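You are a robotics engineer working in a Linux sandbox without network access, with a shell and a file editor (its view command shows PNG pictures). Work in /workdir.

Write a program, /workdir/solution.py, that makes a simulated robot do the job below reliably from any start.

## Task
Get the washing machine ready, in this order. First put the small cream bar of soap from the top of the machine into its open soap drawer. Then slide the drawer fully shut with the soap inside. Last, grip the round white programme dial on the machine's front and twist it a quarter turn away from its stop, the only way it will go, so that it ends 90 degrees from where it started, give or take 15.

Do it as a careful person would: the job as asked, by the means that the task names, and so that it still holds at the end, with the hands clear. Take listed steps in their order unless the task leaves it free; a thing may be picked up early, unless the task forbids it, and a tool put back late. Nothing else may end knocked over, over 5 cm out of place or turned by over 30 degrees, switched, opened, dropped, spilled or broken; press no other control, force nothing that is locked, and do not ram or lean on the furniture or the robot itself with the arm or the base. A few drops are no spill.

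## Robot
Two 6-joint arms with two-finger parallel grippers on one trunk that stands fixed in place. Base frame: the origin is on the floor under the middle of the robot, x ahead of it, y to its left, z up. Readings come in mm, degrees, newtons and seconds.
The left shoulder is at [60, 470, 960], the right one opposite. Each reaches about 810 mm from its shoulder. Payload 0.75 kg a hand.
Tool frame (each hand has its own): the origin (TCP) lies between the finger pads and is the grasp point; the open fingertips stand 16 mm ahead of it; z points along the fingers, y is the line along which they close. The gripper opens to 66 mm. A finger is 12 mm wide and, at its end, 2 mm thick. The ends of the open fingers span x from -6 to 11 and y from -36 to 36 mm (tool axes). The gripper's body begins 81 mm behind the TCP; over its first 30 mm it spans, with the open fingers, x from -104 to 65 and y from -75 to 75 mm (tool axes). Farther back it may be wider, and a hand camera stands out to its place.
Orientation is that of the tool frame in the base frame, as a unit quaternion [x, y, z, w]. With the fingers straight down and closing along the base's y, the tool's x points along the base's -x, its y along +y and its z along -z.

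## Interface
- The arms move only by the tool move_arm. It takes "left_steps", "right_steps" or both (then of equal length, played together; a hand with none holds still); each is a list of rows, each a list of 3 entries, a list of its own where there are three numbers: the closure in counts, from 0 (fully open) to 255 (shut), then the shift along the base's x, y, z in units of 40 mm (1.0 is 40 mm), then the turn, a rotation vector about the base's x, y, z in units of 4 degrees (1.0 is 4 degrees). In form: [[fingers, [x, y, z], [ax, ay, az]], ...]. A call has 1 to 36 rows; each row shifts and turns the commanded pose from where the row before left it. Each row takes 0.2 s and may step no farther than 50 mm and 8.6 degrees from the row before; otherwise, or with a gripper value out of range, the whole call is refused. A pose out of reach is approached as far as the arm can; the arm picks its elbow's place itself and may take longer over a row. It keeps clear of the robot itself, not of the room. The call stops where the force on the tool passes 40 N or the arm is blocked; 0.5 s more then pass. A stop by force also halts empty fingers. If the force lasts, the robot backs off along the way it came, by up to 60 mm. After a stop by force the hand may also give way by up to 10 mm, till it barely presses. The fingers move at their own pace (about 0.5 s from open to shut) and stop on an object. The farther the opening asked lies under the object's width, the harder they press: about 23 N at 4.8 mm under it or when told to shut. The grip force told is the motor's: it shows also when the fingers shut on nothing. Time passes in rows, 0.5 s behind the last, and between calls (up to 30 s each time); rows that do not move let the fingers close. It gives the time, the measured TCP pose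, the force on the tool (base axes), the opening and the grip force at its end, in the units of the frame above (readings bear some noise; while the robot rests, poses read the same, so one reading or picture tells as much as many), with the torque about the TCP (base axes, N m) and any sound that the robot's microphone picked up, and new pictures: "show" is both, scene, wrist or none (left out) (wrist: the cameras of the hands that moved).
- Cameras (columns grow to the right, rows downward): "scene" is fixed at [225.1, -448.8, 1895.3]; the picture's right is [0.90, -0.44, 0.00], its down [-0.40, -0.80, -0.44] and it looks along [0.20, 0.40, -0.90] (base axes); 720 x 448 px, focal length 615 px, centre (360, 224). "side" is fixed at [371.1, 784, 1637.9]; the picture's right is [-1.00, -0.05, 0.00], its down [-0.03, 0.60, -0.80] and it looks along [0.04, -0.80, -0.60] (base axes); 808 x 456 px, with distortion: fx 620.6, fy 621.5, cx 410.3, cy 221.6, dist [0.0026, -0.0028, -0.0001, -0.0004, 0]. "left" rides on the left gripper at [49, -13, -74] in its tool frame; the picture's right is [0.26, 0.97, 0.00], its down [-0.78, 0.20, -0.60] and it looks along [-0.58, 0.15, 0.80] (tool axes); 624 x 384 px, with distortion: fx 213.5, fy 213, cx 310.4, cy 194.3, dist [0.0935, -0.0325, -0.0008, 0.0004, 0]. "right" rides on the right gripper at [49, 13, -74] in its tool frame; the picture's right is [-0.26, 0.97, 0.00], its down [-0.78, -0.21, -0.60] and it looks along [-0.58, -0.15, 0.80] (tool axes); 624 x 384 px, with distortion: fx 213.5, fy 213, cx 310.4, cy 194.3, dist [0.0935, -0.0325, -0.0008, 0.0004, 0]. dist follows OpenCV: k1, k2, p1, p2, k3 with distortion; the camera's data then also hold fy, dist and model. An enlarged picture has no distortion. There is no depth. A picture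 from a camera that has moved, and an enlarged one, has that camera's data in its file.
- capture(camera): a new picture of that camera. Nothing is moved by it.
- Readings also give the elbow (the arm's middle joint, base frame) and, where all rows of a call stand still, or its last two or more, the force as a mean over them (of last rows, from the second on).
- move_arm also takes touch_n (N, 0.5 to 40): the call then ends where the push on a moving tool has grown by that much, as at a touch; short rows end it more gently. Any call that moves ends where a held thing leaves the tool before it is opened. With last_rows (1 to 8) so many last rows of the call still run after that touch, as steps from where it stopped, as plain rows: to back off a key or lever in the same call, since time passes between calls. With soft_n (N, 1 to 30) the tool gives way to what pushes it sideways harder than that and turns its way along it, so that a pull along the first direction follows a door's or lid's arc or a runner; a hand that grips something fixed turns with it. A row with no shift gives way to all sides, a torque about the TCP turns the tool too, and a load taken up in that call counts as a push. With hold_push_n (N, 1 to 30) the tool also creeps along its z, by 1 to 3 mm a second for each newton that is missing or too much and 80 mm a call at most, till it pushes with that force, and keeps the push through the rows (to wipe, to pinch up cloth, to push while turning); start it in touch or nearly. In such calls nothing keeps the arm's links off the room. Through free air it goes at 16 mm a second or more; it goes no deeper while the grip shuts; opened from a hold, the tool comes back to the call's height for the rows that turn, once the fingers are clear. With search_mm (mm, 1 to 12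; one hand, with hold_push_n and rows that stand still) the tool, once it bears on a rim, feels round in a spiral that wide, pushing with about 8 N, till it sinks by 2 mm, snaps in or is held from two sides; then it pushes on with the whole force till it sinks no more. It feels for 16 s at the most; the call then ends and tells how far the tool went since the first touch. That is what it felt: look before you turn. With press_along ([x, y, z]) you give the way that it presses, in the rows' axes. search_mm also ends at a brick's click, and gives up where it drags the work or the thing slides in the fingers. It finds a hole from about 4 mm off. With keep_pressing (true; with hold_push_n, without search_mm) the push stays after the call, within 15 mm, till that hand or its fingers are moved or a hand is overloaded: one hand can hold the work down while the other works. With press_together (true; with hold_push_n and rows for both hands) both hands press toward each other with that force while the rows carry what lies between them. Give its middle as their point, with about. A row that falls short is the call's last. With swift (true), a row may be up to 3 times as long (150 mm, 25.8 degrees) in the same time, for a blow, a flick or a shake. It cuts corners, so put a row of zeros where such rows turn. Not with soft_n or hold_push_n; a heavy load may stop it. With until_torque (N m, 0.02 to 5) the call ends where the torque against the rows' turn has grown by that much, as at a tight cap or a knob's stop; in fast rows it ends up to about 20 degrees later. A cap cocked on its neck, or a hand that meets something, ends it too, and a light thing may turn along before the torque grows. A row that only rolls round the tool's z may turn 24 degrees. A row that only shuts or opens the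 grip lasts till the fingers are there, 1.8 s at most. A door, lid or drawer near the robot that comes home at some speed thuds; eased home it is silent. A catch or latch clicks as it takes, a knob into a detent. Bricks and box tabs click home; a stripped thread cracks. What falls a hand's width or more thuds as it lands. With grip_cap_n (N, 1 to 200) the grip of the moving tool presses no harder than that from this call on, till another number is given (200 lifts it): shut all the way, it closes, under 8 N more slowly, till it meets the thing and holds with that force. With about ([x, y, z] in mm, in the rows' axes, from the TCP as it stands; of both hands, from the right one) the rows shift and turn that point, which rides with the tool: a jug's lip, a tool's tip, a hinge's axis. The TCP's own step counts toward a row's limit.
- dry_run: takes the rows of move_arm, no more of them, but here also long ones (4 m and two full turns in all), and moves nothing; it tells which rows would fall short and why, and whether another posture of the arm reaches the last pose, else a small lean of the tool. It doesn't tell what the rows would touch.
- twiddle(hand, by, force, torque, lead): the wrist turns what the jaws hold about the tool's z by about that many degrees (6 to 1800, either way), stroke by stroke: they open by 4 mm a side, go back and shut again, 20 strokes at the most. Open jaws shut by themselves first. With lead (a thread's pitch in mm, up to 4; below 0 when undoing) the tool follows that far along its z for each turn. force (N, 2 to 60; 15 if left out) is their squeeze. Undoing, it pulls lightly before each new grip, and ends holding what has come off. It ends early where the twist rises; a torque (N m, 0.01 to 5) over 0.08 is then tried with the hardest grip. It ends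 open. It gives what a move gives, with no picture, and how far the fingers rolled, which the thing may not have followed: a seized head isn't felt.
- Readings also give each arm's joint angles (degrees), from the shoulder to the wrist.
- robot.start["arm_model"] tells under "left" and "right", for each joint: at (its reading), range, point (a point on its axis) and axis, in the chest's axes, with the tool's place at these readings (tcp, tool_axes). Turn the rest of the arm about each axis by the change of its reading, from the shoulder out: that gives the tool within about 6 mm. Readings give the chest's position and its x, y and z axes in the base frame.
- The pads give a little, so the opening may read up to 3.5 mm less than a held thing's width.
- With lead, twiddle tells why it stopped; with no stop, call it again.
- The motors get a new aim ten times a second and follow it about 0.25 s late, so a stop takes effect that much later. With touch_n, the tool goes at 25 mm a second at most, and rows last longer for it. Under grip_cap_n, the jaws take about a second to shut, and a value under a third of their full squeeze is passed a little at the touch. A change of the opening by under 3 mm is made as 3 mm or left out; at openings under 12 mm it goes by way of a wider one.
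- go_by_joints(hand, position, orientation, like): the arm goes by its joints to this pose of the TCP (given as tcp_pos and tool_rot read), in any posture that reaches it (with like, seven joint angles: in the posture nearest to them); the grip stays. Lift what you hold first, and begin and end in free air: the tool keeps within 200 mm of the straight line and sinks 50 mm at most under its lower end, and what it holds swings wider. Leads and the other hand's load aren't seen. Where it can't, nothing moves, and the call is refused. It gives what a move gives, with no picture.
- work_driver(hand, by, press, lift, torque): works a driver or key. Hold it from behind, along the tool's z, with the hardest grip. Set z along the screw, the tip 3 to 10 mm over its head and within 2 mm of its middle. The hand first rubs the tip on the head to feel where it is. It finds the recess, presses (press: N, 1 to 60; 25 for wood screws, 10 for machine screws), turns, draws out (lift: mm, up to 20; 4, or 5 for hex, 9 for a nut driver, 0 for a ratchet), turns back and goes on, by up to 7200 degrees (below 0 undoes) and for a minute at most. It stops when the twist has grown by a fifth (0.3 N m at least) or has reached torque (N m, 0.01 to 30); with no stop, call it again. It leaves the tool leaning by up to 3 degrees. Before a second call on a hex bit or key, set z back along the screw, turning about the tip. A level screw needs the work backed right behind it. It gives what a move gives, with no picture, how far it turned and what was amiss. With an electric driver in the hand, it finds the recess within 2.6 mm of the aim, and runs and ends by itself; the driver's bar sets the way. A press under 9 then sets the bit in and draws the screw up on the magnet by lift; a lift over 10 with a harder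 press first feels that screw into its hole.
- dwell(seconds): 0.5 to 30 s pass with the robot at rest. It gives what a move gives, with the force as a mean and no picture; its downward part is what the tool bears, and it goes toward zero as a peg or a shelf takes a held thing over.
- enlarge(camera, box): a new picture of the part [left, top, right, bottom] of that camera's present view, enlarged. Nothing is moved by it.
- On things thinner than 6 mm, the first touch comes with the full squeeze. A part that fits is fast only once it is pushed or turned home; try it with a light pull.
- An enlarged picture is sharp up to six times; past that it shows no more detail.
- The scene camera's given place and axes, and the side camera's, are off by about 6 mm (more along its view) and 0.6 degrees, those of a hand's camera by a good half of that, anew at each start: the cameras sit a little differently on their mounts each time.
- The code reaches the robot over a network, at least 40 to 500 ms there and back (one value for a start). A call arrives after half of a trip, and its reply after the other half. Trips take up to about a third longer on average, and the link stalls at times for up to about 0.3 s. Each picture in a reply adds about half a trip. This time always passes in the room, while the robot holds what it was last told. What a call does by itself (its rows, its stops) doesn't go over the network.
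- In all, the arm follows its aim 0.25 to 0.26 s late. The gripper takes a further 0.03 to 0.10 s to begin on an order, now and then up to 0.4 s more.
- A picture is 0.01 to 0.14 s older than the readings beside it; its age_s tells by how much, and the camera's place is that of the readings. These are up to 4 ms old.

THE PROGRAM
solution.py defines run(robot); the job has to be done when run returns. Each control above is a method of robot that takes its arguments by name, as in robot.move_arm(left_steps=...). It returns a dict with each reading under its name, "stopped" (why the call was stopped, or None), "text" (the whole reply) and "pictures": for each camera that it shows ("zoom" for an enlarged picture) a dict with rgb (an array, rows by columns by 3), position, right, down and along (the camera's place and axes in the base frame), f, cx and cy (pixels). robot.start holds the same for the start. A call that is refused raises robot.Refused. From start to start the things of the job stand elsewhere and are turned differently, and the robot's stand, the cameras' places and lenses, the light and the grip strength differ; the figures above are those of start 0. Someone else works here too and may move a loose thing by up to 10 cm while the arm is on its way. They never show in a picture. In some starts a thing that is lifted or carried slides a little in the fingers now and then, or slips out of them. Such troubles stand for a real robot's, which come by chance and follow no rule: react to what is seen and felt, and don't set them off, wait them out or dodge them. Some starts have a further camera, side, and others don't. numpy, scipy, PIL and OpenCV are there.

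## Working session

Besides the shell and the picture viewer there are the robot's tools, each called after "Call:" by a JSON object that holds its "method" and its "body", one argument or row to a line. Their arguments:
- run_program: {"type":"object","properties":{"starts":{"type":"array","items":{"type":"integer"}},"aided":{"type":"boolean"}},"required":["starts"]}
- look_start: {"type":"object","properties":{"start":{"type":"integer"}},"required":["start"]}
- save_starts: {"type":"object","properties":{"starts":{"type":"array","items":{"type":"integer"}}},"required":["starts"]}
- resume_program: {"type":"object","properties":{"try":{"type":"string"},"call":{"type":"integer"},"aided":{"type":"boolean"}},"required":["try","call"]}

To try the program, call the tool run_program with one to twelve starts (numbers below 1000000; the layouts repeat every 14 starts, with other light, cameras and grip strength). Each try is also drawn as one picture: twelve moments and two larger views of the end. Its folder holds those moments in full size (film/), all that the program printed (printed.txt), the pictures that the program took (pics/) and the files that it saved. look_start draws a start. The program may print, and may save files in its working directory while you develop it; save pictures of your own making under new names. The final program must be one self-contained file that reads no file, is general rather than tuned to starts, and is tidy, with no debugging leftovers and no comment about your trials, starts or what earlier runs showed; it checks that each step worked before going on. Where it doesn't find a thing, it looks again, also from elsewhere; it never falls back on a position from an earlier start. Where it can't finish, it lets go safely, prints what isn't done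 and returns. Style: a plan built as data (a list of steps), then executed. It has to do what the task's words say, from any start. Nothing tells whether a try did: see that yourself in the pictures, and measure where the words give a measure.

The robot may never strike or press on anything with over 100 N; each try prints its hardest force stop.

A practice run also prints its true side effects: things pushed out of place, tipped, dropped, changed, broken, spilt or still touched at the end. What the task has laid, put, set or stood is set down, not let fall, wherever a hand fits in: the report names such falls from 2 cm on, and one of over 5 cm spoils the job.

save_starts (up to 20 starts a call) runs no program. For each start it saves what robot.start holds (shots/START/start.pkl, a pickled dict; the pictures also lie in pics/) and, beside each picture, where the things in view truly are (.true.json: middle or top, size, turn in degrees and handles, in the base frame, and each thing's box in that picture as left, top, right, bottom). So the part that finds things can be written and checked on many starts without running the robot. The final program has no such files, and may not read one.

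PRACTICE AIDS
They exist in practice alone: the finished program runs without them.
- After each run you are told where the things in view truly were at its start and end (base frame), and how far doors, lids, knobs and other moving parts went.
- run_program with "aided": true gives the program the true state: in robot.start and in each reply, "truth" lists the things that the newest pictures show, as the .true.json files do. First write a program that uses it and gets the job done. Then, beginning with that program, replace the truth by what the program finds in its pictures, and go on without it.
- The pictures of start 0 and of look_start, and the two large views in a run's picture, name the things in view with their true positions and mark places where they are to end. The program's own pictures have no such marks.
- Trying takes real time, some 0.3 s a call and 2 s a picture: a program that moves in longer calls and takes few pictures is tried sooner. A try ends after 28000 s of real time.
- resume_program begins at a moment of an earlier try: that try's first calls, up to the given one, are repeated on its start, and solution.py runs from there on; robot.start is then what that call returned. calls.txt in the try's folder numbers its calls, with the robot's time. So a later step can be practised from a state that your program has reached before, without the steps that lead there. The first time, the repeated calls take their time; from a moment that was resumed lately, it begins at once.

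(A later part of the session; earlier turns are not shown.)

View /tmp/m.png

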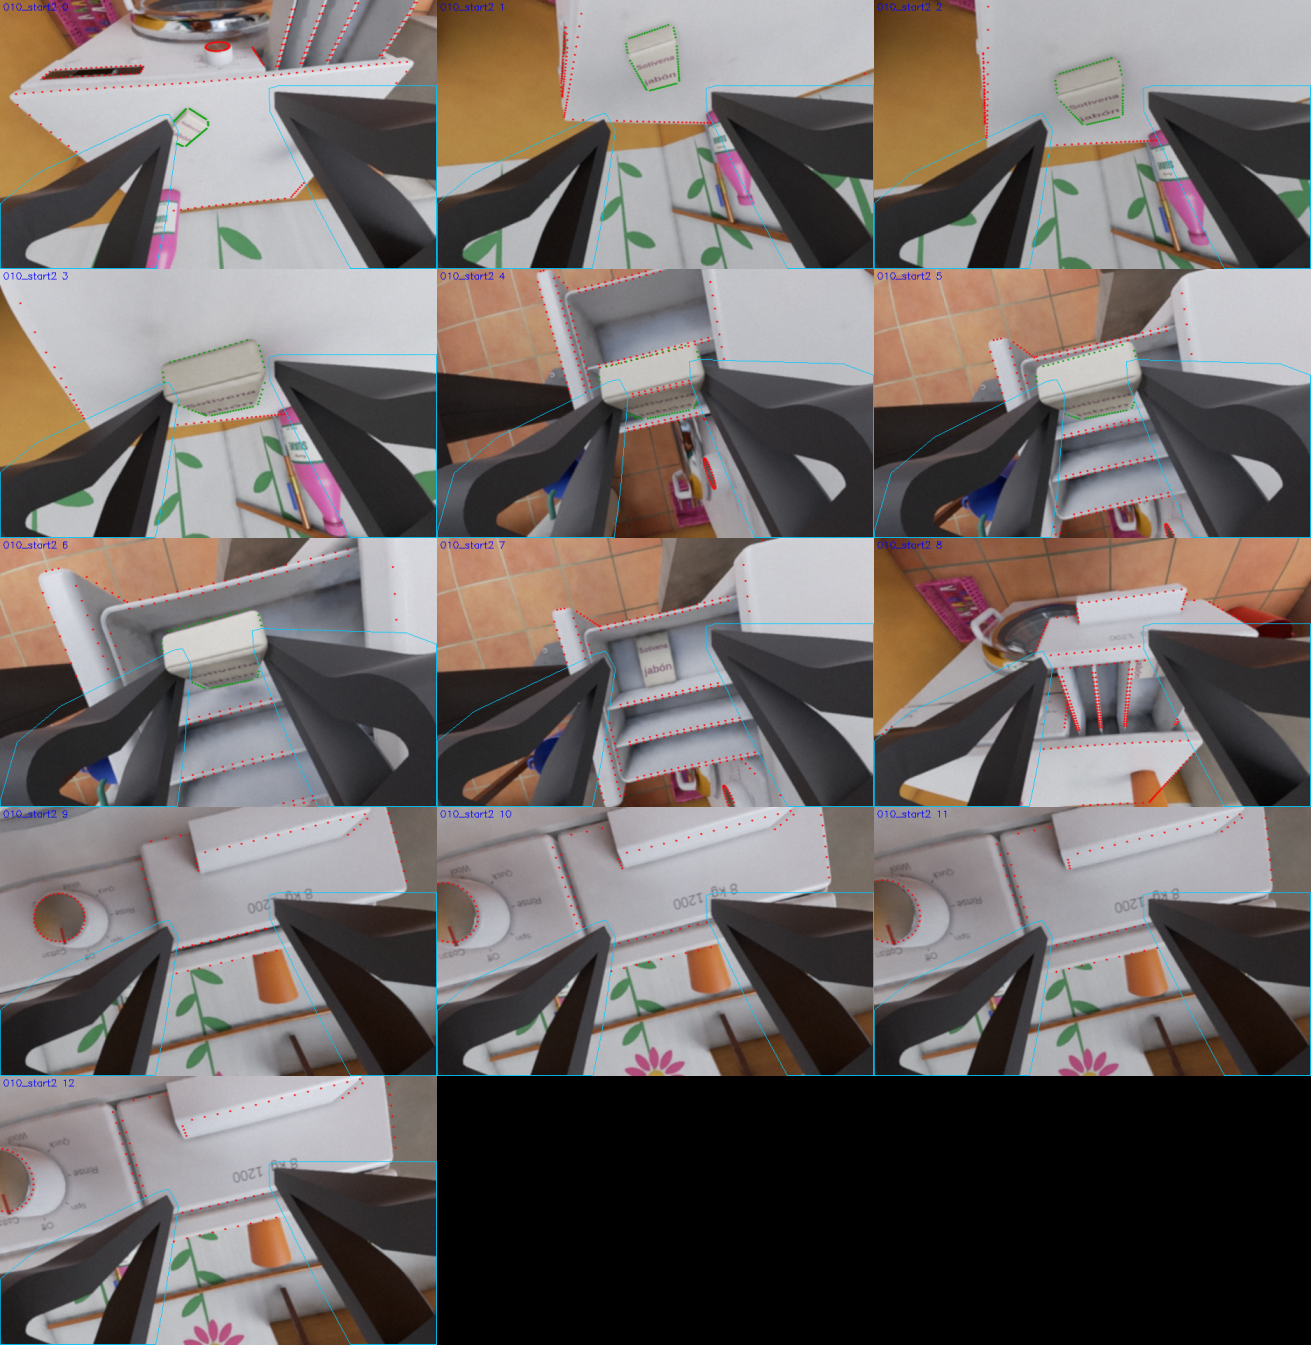

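```bash
cd /workdir/dev; ls; wc -l p*.py dev_*.py; cat p0_head.py p1_fit.py p2_models.py
```

```text
FP.json
FX.pkl
MP.json
X.pkl
base.py
build.sh
calib.py
cams.pkl
data.py
dev_job.py
dev_log.py
ims.pkl
lg.sh
lib.py
mk.sh
p0_head.py
p1_fit.py
p2_models.py
p3_arm.py
p4_see.py
p5_hand.py
p6_job.py
show.py
t1.py
t2.py
t3.py
t4.py
t5.py
t6.py
t7.py
util.py
x1.py
x2.py
    7 p0_head.py
  240 p1_fit.py
  143 p2_models.py
  163 p3_arm.py
  154 p4_see.py
   95 p5_hand.py
  374 p6_job.py
   37 dev_job.py
   31 dev_log.py
 1244 total
from functools import cached_property
from typing import NamedTuple

import cv2
import numpy as np
from scipy.spatial.transform import Rotation

# ---------------------------------------------------------------- geometry

def turn(degrees):
    """Rotation matrix (or matrices) of a rotation vector in degrees."""
    return Rotation.from_rotvec(np.array(degrees, float), degrees=True).as_matrix()


def turn_of(matrix):
    return Rotation.from_matrix(matrix).as_rotvec(degrees=True)


def frame(position=(0, 0, 0), axes=np.eye(3)):
    """Homogeneous pose(s) from a position and a rotation matrix."""
    position, axes = np.asarray(position, float), np.asarray(axes, float)
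    pose = np.zeros(np.broadcast_shapes(position.shape[:-1], axes.shape[:-2]) + (4, 4))
    pose[..., :3, :3], pose[..., :3, 3], pose[..., 3, 3] = axes, position, 1.0
    return pose


def nudge(x):
    """Pose(s) from six numbers: a shift in mm and a rotation vector in degrees."""
    x = np.asarray(x, float)
    return frame(x[..., :3], turn(x[..., 3:6]))


def apply(pose, points):
    return np.asarray(points, float) @ np.swapaxes(pose[..., :3, :3], -1, -2) + (
        pose[..., None, :3, 3] if np.ndim(points) > 1 else pose[..., :3, 3])


def unit(v):
    v = np.asarray(v, float)
    return v / np.maximum(np.linalg.norm(v, axis=-1, keepdims=True), 1e-9)


def wrap(angle, period=360.0):
    return (angle + period / 2) % period - period / 2


def behind_boxes(eye, points, boxes):
    """Which points are hidden from the eye by axis-aligned boxes (low, high)."""
    hidden = np.zeros(len(points), bool)
    way = points - eye
    way = np.where(np.abs(way) < 1e-9, 1e-9, way)
    for low, high in boxes:
        a, b = (np.array(low) - eye) / way, (np.array(high) - eye) / way
        enter, leave = np.minimum(a, b).max(1), np.maximum(a, b).min(1)
        hidden |= (enter < leave) & (leave > 0) & (enter < 1)
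    return hidden


# ---------------------------------------------------------------- pictures

class View:
    """A picture, its lens and the pose of its camera. Its edges are those of one shade: white or blue."""

    BINS = 12

    def __init__(self, picture, shade="white", masked=None):
        self.shade = shade
        self.picture, self.rgb = picture, np.ascontiguousarray(picture["rgb"])
        self.height, self.width = self.rgb.shape[:2]
        self.pose = frame(picture["position"], np.column_stack([picture[k] for k in ("right", "down", "along")]))
        self.focal = np.array([picture["f"], picture.get("fy", picture["f"])], float)
        self.centre = np.array([picture["cx"], picture["cy"]], float) - 0.5
        self.dist = np.array(picture.get("dist", np.zeros(5)), float)
        self.masked = np.zeros((self.height, self.width), bool) if masked is None else masked

    @cached_property
    def blue(self):
        """The same picture with edges between blue and yellow: cream stands out from white there, and shadows don't."""
        return View(self.picture, "blue", self.masked)

    def pixels(self, points):
        """Pixels of points given in the camera's frame; far outside if it can't see them."""
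        xy = points[..., :2] / np.maximum(points[..., 2:], 1e-3)
        r2 = (xy ** 2).sum(-1, keepdims=True)
        if self.dist.any():
            k1, k2, p1, p2, k3 = self.dist[:5]
            x, y, s = xy[..., :1], xy[..., 1:], np.minimum(r2, 3.0)
            xy = xy * (1 + s * (k1 + s * (k2 + s * k3))) + np.concatenate(
                [2 * p1 * x * y + p2 * (s + 2 * x * x), p1 * (s + 2 * y * y) + 2 * p2 * x * y], -1)
        return np.where((points[..., 2:] > 5) & (r2 < 9), xy * self.focal + self.centre, -1e4)

    def project(self, points, pose=None):
        return self.pixels(apply(np.linalg.inv(self.pose if pose is None else pose), points))

    def rays(self, pixels):
        """Directions in the camera's frame."""
        lens = np.array([[self.focal[0], 0, self.centre[0]], [0, self.focal[1], self.centre[1]], [0, 0, 1]])
        xy = cv2.undistortPoints(np.asarray(pixels, float).reshape(-1, 1, 2), lens, self.dist)[:, 0]
        return np.column_stack([xy, np.ones(len(xy))])

    def on_plane(self, pixels, axis, value, pose=None):
        pose = self.pose if pose is None else pose
        ways = self.rays(pixels) @ pose[:3, :3].T
        return pose[:3, 3] + ways * ((value - pose[axis, 3]) / ways[:, axis])[:, None]

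    def index(self, pixels, margin=2):
        """Rows, columns and usability of pixels."""
        u, v = np.rint(pixels[..., 0]).astype(int), np.rint(pixels[..., 1]).astype(int)
        inside = (u >= margin) & (u < self.width - margin) & (v >= margin) & (v < self.height - margin)
        u, v = np.where(inside, u, 0), np.where(inside, v, 0)
        return v, u, inside & ~self.masked[v, u]

    @cached_property
    def slope(self):
        """Gradient of the shade, in units of its noise."""
        rgb = self.rgb.astype(np.float32)
        if self.shade == "white":
            shade = cv2.GaussianBlur(np.log(rgb @ np.float32([0.15, 0.3, 0.55]) + 25), (0, 0), 0.8)
        else:
            shade = cv2.GaussianBlur(np.log(rgb + 25) @ np.float32([-0.75, -0.25, 1]), (0, 0), 1.2)
        slope = np.dstack([cv2.Scharr(shade, cv2.CV_32F, 1, 0), cv2.Scharr(shade, cv2.CV_32F, 0, 1)]) / 32
        return slope / max(float(np.percentile(np.linalg.norm(slope, axis=2), 35)), 0.0015)

    @cached_property
    def edge_distance(self):
        """For each direction, the distance to the nearest edge that runs that way."""
        gx, gy = (np.clip(self.slope[..., k] * 50, -3e4, 3e4).astype(np.int16) for k in (0, 1))
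        edges = cv2.Canny(gx, gy, 130, 230, L2gradient=True) > 0
        _, labels, stats, _ = cv2.connectedComponentsWithStats(edges.astype(np.uint8))
        edges &= (stats[:, cv2.CC_STAT_AREA] >= 8)[labels] & ~self.masked
        angle = np.degrees(np.arctan2(self.slope[..., 1], self.slope[..., 0]))
        return np.stack([
            cv2.distanceTransform((~(edges & (np.abs(wrap(angle - k * 180 / self.BINS, 180)) < 17))).astype(np.uint8),
                                  cv2.DIST_L2, 3) for k in range(self.BINS)]).clip(0, 200)


def sample(image, pixels):
    pixels = np.asarray(pixels, np.float32)
    return cv2.remap(image, pixels[..., 0], pixels[..., 1], cv2.INTER_LINEAR, borderMode=cv2.BORDER_REPLICATE)


# ---------------------------------------------------------------- fitting outlines to pictures

def line(a, b, bright=(0, 0, 0), pitch=8.0):
    """Samples of an edge. Each row: point, direction, and the side that is brighter (zero if unknown)."""
    a, b = np.array(a, float), np.array(b, float)
    count = max(2, int(round(np.linalg.norm(b - a) / pitch)))
    points = a + (b - a) * ((np.arange(count) + 0.5) / count)[:, None]
    return np.stack([points, np.tile(unit(b - a), (count, 1)), np.tile(np.array(bright, float), (count, 1))], 1)


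def loop(corners, inward=0, trim=0.0, pitch=8.0):
    """Samples of a polygon's sides; inward is 1 if its inside is brighter, -1 if darker."""
    corners = np.array(corners, float)
    return np.concatenate([
        line(a + unit(b - a) * trim, b - unit(b - a) * trim, inward * unit(corners.mean(0) - (a + b) / 2), pitch)
        for a, b in zip(corners, np.roll(corners, -1, 0))])


def trace(view, outline, poses):
    """Pixels and image normals of an outline for pose(s) of it in the camera's frame."""
    here = view.pixels(apply(poses, outline[:, 0]))
    way = unit(view.pixels(apply(poses, outline[:, 0] + 0.5 * outline[:, 1])) - here)
    return here, np.stack([-way[..., 1], way[..., 0]], -1)


def resemblance(view, outline, poses, reach):
    """How near the outline lies to edges of its own direction, from 0 to 1, for each pose."""
    here, normal = trace(view, outline, poses)
    v, u, usable = view.index(here)
    bins = np.rint(np.arctan2(normal[..., 1], normal[..., 0]) / np.pi * view.BINS).astype(int) % view.BINS
    near = np.exp(-0.5 * (view.edge_distance[bins, v, u] / reach) ** 2)
    return np.where(usable, near, 0.3).mean(-1)


def match(view, outline, pose, reach):
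    """For each sample, the nearest good edge across it: pixel, normal and weight."""
    here, normal = trace(view, outline, pose)
    side = ((view.pixels(apply(pose, outline[:, 0] + 0.5 * outline[:, 2])) - here) * normal).sum(1)
    steps = np.arange(-reach - 1, reach + 1.01, 0.5)
    probes = here[:, None] + normal[:, None] * steps[:, None]
    slope = sample(view.slope, probes)
    across = (slope * normal[:, None]).sum(2)
    across = np.where((np.abs(side) > 1e-6)[:, None], across * np.sign(side)[:, None], np.abs(across))
    before, peak, after = across[:, :-2], across[:, 1:-1], across[:, 2:]
    good = (peak >= before) & (peak > after) & (peak > 2.2) & (peak > 0.85 * np.linalg.norm(slope[:, 1:-1], axis=2))
    good &= view.index(probes[:, 1:-1])[2]
    strength = np.where(good, np.abs(peak) / (np.abs(peak) + 6), 0)
    rows, best = np.arange(len(here)), (strength * np.exp(-0.5 * (steps[1:-1] / (0.7 * reach)) ** 2)).argmax(1)
    a, b, c = before[rows, best], peak[rows, best], after[rows, best]
    offset = steps[1:-1][best] + 0.25 * np.clip((a - c) / np.minimum(a - 2 * b + c, -1e-6), -1, 1)
    return here + normal * offset[:, None], normal, strength[rows, best]


class Fit(NamedTuple):
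    x: np.ndarray
    pose: np.ndarray
    support: float
    count: int
    merit: float


def settle(view, outline_for, pose_of, x, spread, reaches):
    """Draws an outline onto the edges near it. pose_of(x) is its pose in the camera's frame; x ~ N(0, spread)."""
    x, spread = np.array(x, float), np.array(spread, float)
    outline = outline_for(pose_of(x))
    if len(outline) < 6:
        return Fit(x, pose_of(x), 0.0, 0, -np.inf)
    probes = np.vstack([np.zeros(len(x)), np.diag(spread * 1e-3)])
    for reach in reaches:
        edge, normal, weight = match(view, outline, pose_of(x), reach)
        for _ in range(3):
            miss = ((view.pixels(apply(pose_of(x + probes), outline[:, 0])) - edge) * normal).sum(-1)
            slopes = (miss[1:] - miss[0]).T * 1e3
            firm = 0.5 * weight / (1 + (miss[0] / max(0.35 * reach, 0.8)) ** 2) ** 2
            x = x - spread * np.linalg.solve(slopes.T @ (slopes * firm[:, None]) + np.eye(len(x)),
                                             slopes.T @ (miss[0] * firm) + x / spread)
    pose = pose_of(x)
    outline = outline_for(pose)
    if len(outline) < 6:
        return Fit(x, pose, 0.0, 0, -np.inf)
    here = trace(view, outline, pose)[0]
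    edge, _, weight = match(view, outline, pose, reaches[-1])
    usable = view.index(here)[2]
    hits = (usable * (weight > 0) * np.exp(-(((edge - here) ** 2).sum(1) / reaches[-1] ** 2))).sum()
    merit = hits - 0.3 * usable.sum() - 0.5 * ((x / spread) ** 2).sum()
    return Fit(x, pose, hits / max(usable.sum(), 1), int(usable.sum()), merit)


def search(view, outline_for, pose_of, spread, reach, groups=None, tries=8, fine=1.5):
    """The best fit of an outline: rough guesses are ranked, and the best few are settled.

    The guesses come in groups, each of which shows the camera about the same outline."""
    spread = np.array(spread, float)
    if groups is None:
        groups = [np.vstack([0 * spread, np.random.default_rng(0).normal(size=(3000, len(spread))) * spread])]
    scores = []
    for guesses in groups:
        outline = outline_for(pose_of(guesses.mean(0)))
        outline = outline[::max(1, len(outline) // 130)]
        for part in np.array_split(guesses, 1 + len(guesses) // 2000):
            scores.append(resemblance(view, outline, pose_of(part), 0.6 * reach) if len(outline) else np.zeros(len(part)))
    reaches = np.r_[np.geomspace(max(reach, fine), fine, 6), fine]
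    best = np.concatenate(groups)[np.argsort(-np.concatenate(scores))[:tries]]
    return max((settle(view, outline_for, pose_of, guess, spread, reaches) for guess in best), key=lambda fit: fit.merit)


# ---------------------------------------------------------------- shapes
# Machine frame: origin on the floor under the dial's pivot, x into the machine, y to the left, z up (mm).

TOP_Z, TOP_DEPTH, TOP_Y = 850.0, 590.0, (-304.5, 295.0)
RIM_Z, FLOOR_Z = 816.0, 741.0
TRAY_WALLS = ((94.7, 98.5, 816.3), (135.8, 139.4, 814.5), (179.7, 183.3, 814.5), (265.7, 269.5, 816.3))
WIDE_BAY_Y = (TRAY_WALLS[2][1], TRAY_WALLS[3][0])
PANEL_Y, PANEL_Z, PANEL_THICK, TRAY_FRONT = (79.5, 289.3), (733.3, 824.3), 18.2, 22.3
HANDLE_Y, HANDLE_Z, HANDLE_OUT = (124.3, 245.8), 767.0, 26.6
DIAL_Z, DIAL_OUT, DIAL_RADIUS, DIAL_FACE_RADIUS = 776.0, 21.0, 24.0, 20.5
SOAP_HALF = np.array([37.5, 24.0, 10.0])
OBSTACLE_HEIGHT = 120.0
FULL_GAP = 66.0


def drawer_front_outline(slide):
    front, back, low, high = -slide, PANEL_THICK - slide, *PANEL_Z
    (right, left), lip = PANEL_Y, -slide - HANDLE_OUT
    parts = [line([front, right + 6, high], [front, left - 6, high], (1, 0, 0)),
             line([back, right + 6, high], [back, left - 6, high], (-1, 0, 0)),
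             line([front, right + 6, low], [front, left - 6, low], (0, 0, 1), 12),
             line([lip, HANDLE_Y[0] + 3, HANDLE_Z], [lip, HANDLE_Y[1] - 3, HANDLE_Z], (1, 0, 0))]
    for y, handle_y, inward in zip(PANEL_Y, HANDLE_Y, (1, -1)):
        parts += [line([front + 4, y, high], [back - 4, y, high], (0, inward, 0), 3),
                  line([front, y, high - 8], [front, y, low + 8]), line([back, y, high - 8], [back, y, low + 8]),
                  line([lip + 3, handle_y, HANDLE_Z], [front - 3, handle_y, HANDLE_Z], (0, inward, 0), 5)]
    if slide > 50:
        wall = TRAY_FRONT - slide
        parts.append(line([wall, TRAY_WALLS[0][0] + 12, RIM_Z], [wall, TRAY_WALLS[3][1] - 12, RIM_Z], (-1, 0, 0)))
    return np.concatenate(parts)


def tray_outline(slide):
    """The tray's long walls, which look the same wherever the drawer stands."""
    if slide < 50:
        return np.zeros((0, 3, 3))
    return np.concatenate([line([TRAY_FRONT - slide + 12, y, z], [15, y, z], (0, inward, 0))
                           for a, b, z in TRAY_WALLS for y, inward in ((a, 1), (b, -1))])


def dial_outline(count=36):
    angle = np.arange(count) * 2 * np.pi / count
    out = np.column_stack([0 * angle, np.cos(angle), np.sin(angle)])
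    return np.stack([[-DIAL_OUT, 0, DIAL_Z] + DIAL_FACE_RADIUS * out, np.cross([1, 0, 0], out), out], 1)


def body_outline():
    (right, left), z = TOP_Y, TOP_Z - 1.7
    display = [[-0.7, y, h] for y, h in ((-279, 781.7), (-130.6, 781.7), (-130.6, 811.6), (-279, 811.6))]
    return np.concatenate([
        line([0.8, right + 8, z], [0.8, left - 8, z], pitch=12),
        line([8, left, z], [TOP_DEPTH - 8, left, z], (0, -1, 0), 20),
        line([8, right, z], [TOP_DEPTH - 8, right, z], (0, 1, 0), 20),
        line([TOP_DEPTH, right + 8, z], [TOP_DEPTH, left - 8, z], (-1, 0, 0), 30),
        line([-0.7, 73.2, 733], [-0.7, 73.2, 819]), loop(display, -1, 2), dial_outline()])


def fixed_outline(slide):
    return np.concatenate([body_outline(), tray_outline(slide)])


def machine_boxes(slide):
    """The machine's solid parts, a little shrunk, for telling what is hidden."""
    boxes = [([2.3, TOP_Y[0] + 1.5, 830], [TOP_DEPTH - 1.5, TOP_Y[1] - 1.5, TOP_Z - 2.2]),
             ([3.3, TOP_Y[0] + 2.5, 0], [TOP_DEPTH - 2.5, 72, 830]),
             ([0.6 - slide, PANEL_Y[0] + 0.6, PANEL_Z[0] + 0.6], [PANEL_THICK - 0.6 - slide, PANEL_Y[1] - 0.6, PANEL_Z[1] - 0.6]),
             ([0.6 - slide - HANDLE_OUT, HANDLE_Y[0] + 0.6, HANDLE_Z - 20], [-slide, HANDLE_Y[1] - 0.6, HANDLE_Z - 0.6]),
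             ([TRAY_FRONT - slide, TRAY_WALLS[0][0], FLOOR_Z - 3], [30, TRAY_WALLS[3][1], FLOOR_Z - 0.6]),
             ([0.6 - DIAL_OUT, -17, DIAL_Z - 17], [0, 17, DIAL_Z + 17])]
    return boxes + [([TRAY_FRONT - slide, a + 0.3, FLOOR_Z], [30, b - 0.3, z - 0.6]) for a, b, z in TRAY_WALLS]


def machine_in_view(slide, outline=None):
    """A function that gives the samples of the machine that a camera can see."""
    outline = np.concatenate([fixed_outline(slide), drawer_front_outline(slide)]) if outline is None else outline
    boxes = machine_boxes(slide)
    return lambda pose: outline[~behind_boxes(np.linalg.inv(pose)[:3, 3], outline[:, 0], boxes)]


def soap_silhouette(pose):
    """Samples of the soap's silhouette, for its pose in the camera's frame."""
    eye, parts, inset = np.linalg.inv(pose)[:3, 3], [], SOAP_HALF - 0.5
    for along in range(3):
        i, j = (along + 1) % 3, (along + 2) % 3
        for si in (-1, 1):
            for sj in (-1, 1):
                if (si * eye[i] > SOAP_HALF[i]) != (sj * eye[j] > SOAP_HALF[j]):
                    outward, half = np.zeros(3), np.zeros(3)
                    outward[[i, j]], half[along] = (si, sj), SOAP_HALF[along] - 3.5
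                    middle = outward * inset
                    foreshortened = np.linalg.norm(np.cross(unit(half), unit(middle - eye)))
                    parts.append(line(middle - half, middle + half, unit(outward), 2.5 / max(foreshortened, 0.1)))
    return np.concatenate(parts) if parts else np.zeros((0, 3, 3))


def soap_corners():
    return np.array([[x, y, z] for x in (-1, 1) for y in (-1, 1) for z in (-1, 1)]) * SOAP_HALF


def finger_outline(gap):
    """Edges of both fingers that the hand's camera sees against the background (tool frame)."""
    parts, half = [], gap / 2 + 0.6
    for s in (1, -1):
        tip, shoulder = np.array([8.0, s * (half + 2.4), 16]), np.array([18.1, s * (half + 22.8), -33])
        pad, root = np.array([-1.9, s * half, 16]), np.array([-25.5, s * (half + 6.4), -50])
        parts += [line(tip + 0.03 * (shoulder - tip), tip + 0.55 * (shoulder - tip), (1, 0.5 * s, 0), 2),
                  line(pad + 0.04 * (root - pad), pad + 0.8 * (root - pad), (-0.1, -s, 0), 3),
                  line([7, s * half, 16], pad + [1, 0, 0], (0, -s, 0.5), 1.3)]
    return np.concatenate(parts)


def cover(view, points, *pixels):
    """The pixels inside the hull of some points, given in the camera's frame, and of further pixels."""
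    points[:, 2] = np.maximum(points[:, 2], 0.36 * np.linalg.norm(points[:, :2], axis=1))
    mask = np.zeros((view.height, view.width), np.uint8)
    cv2.fillConvexPoly(mask, cv2.convexHull(np.vstack([view.pixels(points), *pixels]).astype(np.int32)), 1)
    return cv2.dilate(mask, np.ones((5, 5), np.uint8)) > 0


def finger_mask(view, mount, gap):
    """The pixels that the fingers may cover."""
    corners = np.array([(10, -1, 17), (10, 4, 17), (-3, -1, 17), (-3, 4, 17), (22, 1, -33), (22, 25, -33), (-20, 1, -33),
                        (-20, 25, -33), (22, 3, -45), (22, 28, -45), (-27, 3, -58), (0, 28, -58)]) + [0, gap / 2, 0]
    return np.any([cover(view, apply(np.linalg.inv(mount), corners * [1, side, 1]), [column, view.height])
                   for side, column in ((1, view.width), (-1, 0))], 0)


# Balls that hold the hand and what it grips: x, y, z and radius (tool frame).
HAND_BALLS = np.array([(3, 33, 5, 13), (3, -33, 5, 13), (0, 42, -42, 26), (0, -42, -42, 26), (0, 56, -98, 28),
                       (0, -56, -98, 28), (0, 0, -100, 42), (-82, 0, -103, 36), (46, 10, -90, 28), (0, 0, -150, 46),
                       (0, 0, -200, 52), (-10, 0, 15, 30), (-32, 0, 36, 30)], float)


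def clearance(pose, obstacles):
    """The least distance between the hand and the things that stand on the machine."""
    if not len(obstacles):
        return np.inf
    balls = apply(pose, HAND_BALLS[:, :3])
    beside = np.linalg.norm(balls[:, None, :2] - obstacles[:, :2], axis=2) - obstacles[:, 2]
    above = np.maximum(balls[:, 2:] - TOP_Z - OBSTACLE_HEIGHT, 0)
    return float((np.hypot(np.maximum(beside, 0), above) - HAND_BALLS[:, 3:]).min())
```

```bash
cd /workdir/dev; cat p3_arm.py p4_see.py
```

```text
# ---------------------------------------------------------------- the arm

class Trouble(Exception):
    """A step can't be done as planned."""


def lean(heading, pitch, roll=0.0, spin=0.0):
    """Tool axes: fingers down, pitched forward along a heading, rolled about it, and spun about themselves."""
    return (turn([0, 0, heading]) @ turn([roll, 0, 0]) @ turn([0, -pitch, 0]) @ np.diag([-1.0, 1, -1])
            @ turn([0, 0, spin]))


def blend(a, b, share):
    """The pose that lies a share of the way from a to b."""
    return frame(a[:3, 3] + share * (b[:3, 3] - a[:3, 3]), turn(share * turn_of(b[:3, :3] @ a[:3, :3].T)) @ a[:3, :3])


def apart(a, b):
    return np.linalg.norm(a[:3, 3] - b[:3, 3]), np.linalg.norm(turn_of(a[:3, :3] @ b[:3, :3].T))


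class Arm:
    """One arm. Its joints stick within a band round their aim, so each aim leads its joint by that band."""

    BAND = np.array([0.2, 1.3, 0.5, 0.25, 0.3, 0.25])

    def __init__(self, robot, side):
        self.robot, self.side, self.reply, self.closure = robot, side, robot.start, 0
        model = robot.start["arm_model"][side]
        self.used = [k for k, axis in enumerate(model["axis"]) if np.any(axis)]
        chest = frame(robot.start["chest position"], np.array(robot.start["chest axes"], float).T)
        self.axes = unit(np.array(model["axis"], float)[self.used]) @ chest[:3, :3].T
        self.points = apply(chest, np.array(model["point"], float)[self.used])
        self.rest, self.range = np.array(model["at"], float)[self.used], np.array(model["range"], float)[self.used]
        self.rest_pose = chest @ frame(model["tcp"], Rotation.from_matrix(np.array(model["tool_axes"]).T).as_matrix())
        self.shoulder = self.points[1]
        self.wrist_back = float(np.linalg.norm(self.rest_pose[:3, 3] - self.points[4]))
        self.aim, self.band = self.joints, self.BAND.copy()
        plumb = frame(self.read_pose[:3, 3], lean(0, 0))
        if apart(plumb, self.read_pose)[1] < 4:
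            self.aim = self.solve(plumb, self.joints)
        self.middle, self.way = np.zeros(6), np.zeros(6)

    def reading(self, name):
        return np.array(self.reply[f"{self.side}_{name}"], float)

    @property
    def joints(self):
        return self.reading("joint angles")[self.used]

    @property
    def read_pose(self):
        return frame(self.reading("tcp_pos"), Rotation.from_quat(self.reading("tool_rot")).as_matrix())

    @property
    def gap(self):
        return float(self.reading("finger_gap"))

    def chain(self, joints):
        """The tool's pose and its Jacobian (mm and degrees per degree)."""
        pose, axes, points = np.eye(4), [], []
        for axis, point, rotation in zip(self.axes, self.points, turn(self.axes * (joints - self.rest)[:, None])):
            axes.append(pose[:3, :3] @ axis)
            points.append(apply(pose, point))
            pose = pose @ frame(point - rotation @ point, rotation)
        pose = pose @ self.rest_pose
        return pose, np.vstack([np.radians(np.cross(axes, pose[:3, 3] - np.array(points))).T, np.array(axes).T])

    def solve(self, pose, seed):
        """Joint angles for a pose, near the seed; None if there are none."""
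        joints, scale = np.array(seed, float), np.array([1, 1, 1, 4, 4, 4.0])
        for _ in range(60):
            now, jacobian = self.chain(joints)
            miss = np.r_[pose[:3, 3] - now[:3, 3], turn_of(pose[:3, :3] @ now[:3, :3].T)] * scale
            if np.abs(miss).max() < 0.02:
                return joints
            jacobian = jacobian * scale[:, None]
            step = np.linalg.solve(jacobian.T @ jacobian + 1e-3 * np.eye(6), jacobian.T @ miss)
            joints += step * min(1.0, 20 / np.abs(step).max())
            joints[2] = max(joints[2], 15.0)
        return None

    def posture(self, pose):
        """The elbow-up posture for a pose with the wrist bent its usual way, or None."""
        wrist = pose[:3, 3] - self.wrist_back * pose[:3, 2] - self.shoulder
        bearing = np.degrees(np.arctan2(wrist[1], wrist[0])) * np.sign(self.axes[0][2])
        for swivel in (0, -70, 70):
            joints = self.solve(pose, [bearing, 20, 90, swivel, 50, 0])
            if joints is not None:
                if joints[4] < 0:
                    joints[3:] = joints[3] + 180, -joints[4], joints[5] + 180
                joints[3:] = wrap(joints[3:])
                return joints if self.allows(joints) else None
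        return None

    def allows(self, joints, margin=4.0):
        return bool(np.all((joints > self.range[:, 0] + margin) & (joints < self.range[:, 1] - margin)))

    def stretch(self, pose):
        """Distance from the shoulder to the wrist."""
        return float(np.linalg.norm(pose[:3, 3] - self.wrist_back * pose[:3, 2] - self.shoulder))

    def send(self, rows, **options):
        self.reply = self.robot.move_arm(**{f"{self.side}_steps": rows}, **options)
        return self.reply

    def wait(self, rows=1, **options):
        return self.send([[self.closure, [0, 0, 0], [0, 0, 0]]] * rows, **options)

    def set_gap(self, gap, **options):
        self.closure = int(np.clip(round(255 * (1 - gap / FULL_GAP)), 0, 255))
        self.wait(3, **options)

    def rows_between(self, a, b, speed):
        """Rows that take the aim from joint angles a to b, and the aim after each."""
        far, turned = apart(self.chain(a)[0], self.chain(b)[0])
        count = int(max(1, np.ceil(far / (0.2 * speed)), np.ceil(max(turned, np.abs(b - a).max()) / 6)))
        while True:
            aims = [a + (b - a) * k / count for k in range(count + 1)]
            poses = [self.chain(aim)[0] for aim in aims]
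            steps = [(q[:3, 3] - p[:3, 3], turn_of(q[:3, :3] @ p[:3, :3].T)) for p, q in zip(poses, poses[1:])]
            if all(np.linalg.norm(shift) < 48 and np.linalg.norm(twist) < 8.4 for shift, twist in steps):
                return [([self.closure, (shift / 40).tolist(), (twist / 4).tolist()], aim)
                        for (shift, twist), aim in zip(steps, aims[1:])]
            count += 1

    def drive(self, postures, speed=120.0, **options):
        """Goes through postures, straight in the joints. Returns why it was stopped, or None."""
        here, aim, rows = self.joints, self.aim, []
        before, way = here, np.zeros(6)
        for there in postures:
            way = np.where(np.abs(there - here) > 0.12, np.sign(there - here), 0)
            held = np.clip(aim - here, self.middle - 0.6 * self.band, self.middle + 0.6 * self.band)
            lead = np.where(way != 0, self.middle + way * self.band, held)
            if np.abs(there - here).max() < 12 and np.abs(here + lead - aim).max() > 0.3:
                rows += self.rows_between(aim, here + lead, 240)
                aim = here + lead
            rows += self.rows_between(aim, there + lead, speed)
            if there is not postures[-1]:
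                before = there
            here, aim = there, there + lead
        rows.append(([self.closure, [0, 0, 0], [0, 0, 0]], aim))
        for k in range(0, len(rows), 36):
            self.send([row for row, _ in rows[k:k + 36]], **options)
            self.aim = rows[k:k + 36][-1][1]
            stopped = self.reply["stopped"] or next((key for key in self.reply if "out of reach" in key), None)
            if stopped:
                self.aim, self.middle, self.way = self.joints, np.zeros(6), np.zeros(6)
                return stopped
        self.learn(before, way)
        return None

    def learn(self, before, way):
        """Moves each joint's band so that it explains where the joint came to rest."""
        lag, moved = self.aim - self.joints, (self.joints - before) * way > 0.15
        edge = self.middle + way * self.band
        outside = (lag - edge) * way > 0
        reversed_ = (self.way == -way) & (np.abs(self.joints - before) < 10) & (moved | outside)
        self.band = np.clip(self.band + np.where(reversed_, 0.25 * (lag - edge) * way, 0), 0.7 * self.BAND, 1.5 * self.BAND)
        self.middle = np.where(moved | outside, lag - way * self.band, self.middle)
        self.way = np.where(moved, way, self.way)


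# ---------------------------------------------------------------- finding things

def grid(*axes):
    return np.stack(np.meshgrid(*axes, indexing="ij"), -1).reshape(-1, len(axes))


def on_floor(x):
    """Pose(s) from x, y and a heading."""
    x = np.asarray(x, float)
    return frame(x * [1, 1, 0], turn(x[..., 2:] * [0, 0, 1]))


def find_machine(view, tilt=0.6):
    """The machine's place in the base frame and the camera's pose in the machine's frame, or None."""
    middle, spread = np.array([530.0, -170, 0]), [150, 150, 3, 6, 6, 9, tilt, tilt, tilt]

    def pose_of(x):
        return np.linalg.inv(view.pose @ nudge(x[..., 3:])) @ on_floor(middle + x[..., :3])

    guesses = grid(np.arange(-160, 161, 8), np.arange(-240, 241, 8), np.arange(-12, 13, 3), *[[0]] * 6)
    fits = [search(view, machine_in_view(slide), pose_of, spread, 6, [guesses], tries=4) for slide in (170, 130)]
    fit = max(fits, key=lambda fit: fit.merit)
    if fit.support < 0.35 or fit.count < 80:
        return None
    return on_floor(middle + fit.x[:3]), np.linalg.inv(fit.pose)


def find_slide(view, camera):
    """How far the drawer stands out, and the share of its front's outline that was seen there."""
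    pose, best = np.linalg.inv(camera), (0.0, None, 0.0)
    for slide in np.arange(0, 205, 1.0):
        outline = machine_in_view(slide, drawer_front_outline(slide))(pose)
        if len(outline) >= 10:
            here = trace(view, outline, pose)[0]
            edge, _, weight = match(view, outline, pose, 2)
            usable = view.index(here)[2]
            hits = (usable * weight * np.exp(-((edge - here) ** 2).sum(1) / 2)).sum()
            best = max(best, (hits, slide, hits / max(usable.sum(), 1)), key=lambda found: found[0])
    return best[1:]


def on_top(view, camera):
    """The pixels that lie well within the machine's top."""
    small = grid(np.arange(1.5, view.height + 2, 4), np.arange(1.5, view.width + 2, 4))[:, ::-1]
    points = view.on_plane(small, 2, TOP_Z, camera)
    inside = ((points[:, :2] > [3, TOP_Y[0] + 3]) & (points[:, :2] < [TOP_DEPTH - 40, TOP_Y[1] - 3])).all(1)
    inside &= (points - camera[:3, 3]) @ camera[:3, 2] > 0
    inside = cv2.erode(inside.reshape(len(np.unique(small[:, 1])), -1).astype(np.uint8), np.ones((3, 3), np.uint8))
    return np.kron(inside, np.ones((4, 4), np.uint8))[:view.height, :view.width] > 0


class TopMap:
    """The machine's top as seen from above, made from one picture."""

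    CELL = 2.0

    def __init__(self, view, camera, height):
        xs, ys = np.arange(6, TOP_DEPTH - 60, self.CELL), np.arange(TOP_Y[0] + 6, TOP_Y[1] - 6, self.CELL)
        self.points = grid(xs, ys, [TOP_Z + height]).reshape(len(xs), len(ys), 3)
        pixels = view.project(self.points.reshape(-1, 3), camera).reshape(len(xs), len(ys), 2)
        rows, columns, self.seen = view.index(pixels)
        self.seen &= on_top(view, camera)[rows, columns]
        self.colour = np.log(sample(view.rgb, pixels).astype(np.float32) + 8)
        self.edges = sample(np.linalg.norm(view.slope, axis=2), pixels)
        if self.seen.any():
            self.colour -= np.percentile(self.colour[self.seen], 60, axis=0)
        self.vivid = self.seen & (np.ptp(self.colour, axis=2) > 0.42)
        self.dark = self.seen & (self.colour.max(2) < -0.75)

    def grown(self, mask, by):
        return cv2.distanceTransform((~mask).astype(np.uint8), cv2.DIST_L2, 3) <= by / self.CELL


def find_obstacles(view, camera):
    """Coloured things that stand on the machine: x, y and radius of each."""
    top, found = TopMap(view, camera, 5), []
    vivid = cv2.morphologyEx(top.vivid.astype(np.uint8), cv2.MORPH_CLOSE, np.ones((5, 5), np.uint8))
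    count, labels = cv2.connectedComponents(cv2.morphologyEx(vivid, cv2.MORPH_OPEN, np.ones((5, 5), np.uint8)))
    for label in range(1, count):
        points = top.points[labels == label][:, :2]
        if len(points) * top.CELL ** 2 < 900:
            continue
        away = unit(points.mean(0) - camera[:2, 3])
        depth = points @ away
        foot = points[depth < depth.min() + 60]
        found.append([*foot.mean(0), 42.0])
    return np.array(found).reshape(-1, 3)


def soap_spots(view, camera, most=3):
    """Places on the top where something pale with fine detail lies, the likeliest first."""
    top = TopMap(view, camera, 12)
    plain = top.seen & ~top.grown(top.vivid, 16) & ~top.grown(top.dark, 8)
    reach = np.linalg.norm(top.points - camera[:3, 3], axis=2)
    plain &= reach ** 2 < 5 * view.focal[0] * (camera[2, 3] - TOP_Z)
    detail = cv2.GaussianBlur(np.where(plain, np.clip(top.edges - 3, 0, 10), 0).astype(np.float32), (0, 0), 20 / top.CELL)
    spots = []
    while len(spots) < most and detail.max() > 0.25:
        spots.append(top.points[np.unravel_index(detail.argmax(), detail.shape)][:2])
        detail[np.linalg.norm(top.points[..., :2] - spots[-1], axis=2) < 60] = 0
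    return spots


def soap_at(x):
    return frame([0, 0, TOP_Z + SOAP_HALF[2]]) @ on_floor(x)


def fit_soap(view, camera_of, spot, doubt, around=40.0):
    """Fits the soap near a spot on the top: the fit and the soap's pose.

    camera_of(change) is the camera's pose; its height and tilt may change by about the doubt (mm, degrees)."""
    def change_of(x):
        return np.concatenate([0 * x[..., :2], x[..., 3:], 0 * x[..., :1]], -1)

    def pose_of(x):
        return np.linalg.inv(camera_of(change_of(x))) @ soap_at(x[..., :3] + [*spot, 0])

    steps = np.linspace(-around, around, 25)
    groups = [grid(steps, steps, [heading], [0], [0], [0]) for heading in np.arange(-90, 90, 7.5)]
    scale = view.focal[0] / np.linalg.norm(pose_of(np.zeros(6))[:3, 3])
    fit = search(view.blue, soap_silhouette, pose_of, [60, 60, 500, doubt[0], doubt[1], doubt[1]], max(3.0, 5 * scale),
                 groups, tries=12)
    return fit._replace(x=change_of(fit.x)), soap_at(fit.x[:3] + [*spot, 0])


def cream_in_drawer(view, camera, slide):
    """The area (square mm, at the rim's height) of the largest cream patch that shows in the drawer's opening."""
    points = grid(np.arange(TRAY_FRONT - slide + 4, -4, 1.0), np.arange(TRAY_WALLS[0][1] + 2, TRAY_WALLS[3][0] - 2, 1.0), [RIM_Z])
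    pixels = view.project(points, camera).reshape(len(np.unique(points[:, 0])), -1, 2)
    seen = view.index(pixels)[2]
    if not seen.any():
        return 0
    colour = cv2.GaussianBlur(np.log(sample(view.rgb, pixels).astype(np.float32) + 25), (0, 0), 1.0)
    colour -= np.median(colour[seen], axis=0)
    cream = seen & (colour @ [0.75, 0.25, -1] > 0.09) & (colour[..., 1] > -0.15) & (colour[..., 0] - colour[..., 1] < 0.2)
    cream = cv2.morphologyEx(cream.astype(np.uint8), cv2.MORPH_OPEN, np.ones((5, 5), np.uint8))
    return int(cv2.connectedComponentsWithStats(cream)[2][1:, cv2.CC_STAT_AREA].max(initial=0))


def read_dial(view, camera):
    """The angle of the dial's red pointer, clockwise from the top, or None."""
    fit = search(view, lambda pose: dial_outline(), lambda x: np.linalg.inv(camera) @ frame(x), [0.7, 1.5, 1.5], 4)
    angles, radii = np.radians(np.arange(0, 360, 2.0))[:, None], np.arange(9, 17.5, 1.0)
    points = np.stack([0 * angles * radii - DIAL_OUT, -np.sin(angles) * radii, DIAL_Z + np.cos(angles) * radii], -1)
    pixels = view.pixels(apply(fit.pose, points.reshape(-1, 3))).reshape(len(angles), -1, 2)
    red = np.log(sample(view.rgb, pixels).astype(np.float32) + 15) @ np.float32([1, -1, 0])
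    ridge = np.where(view.index(pixels)[2], red - np.maximum(np.roll(red, 9, 0), np.roll(red, -9, 0)), 0).mean(1)
    best = int(ridge.argmax())
    if ridge[best] < 0.08:
        return None
    near = np.arange(-5, 6)
    return float(wrap(2 * (best + np.average(near, weights=np.maximum(ridge[(best + near) % len(ridge)], 0)))))
```

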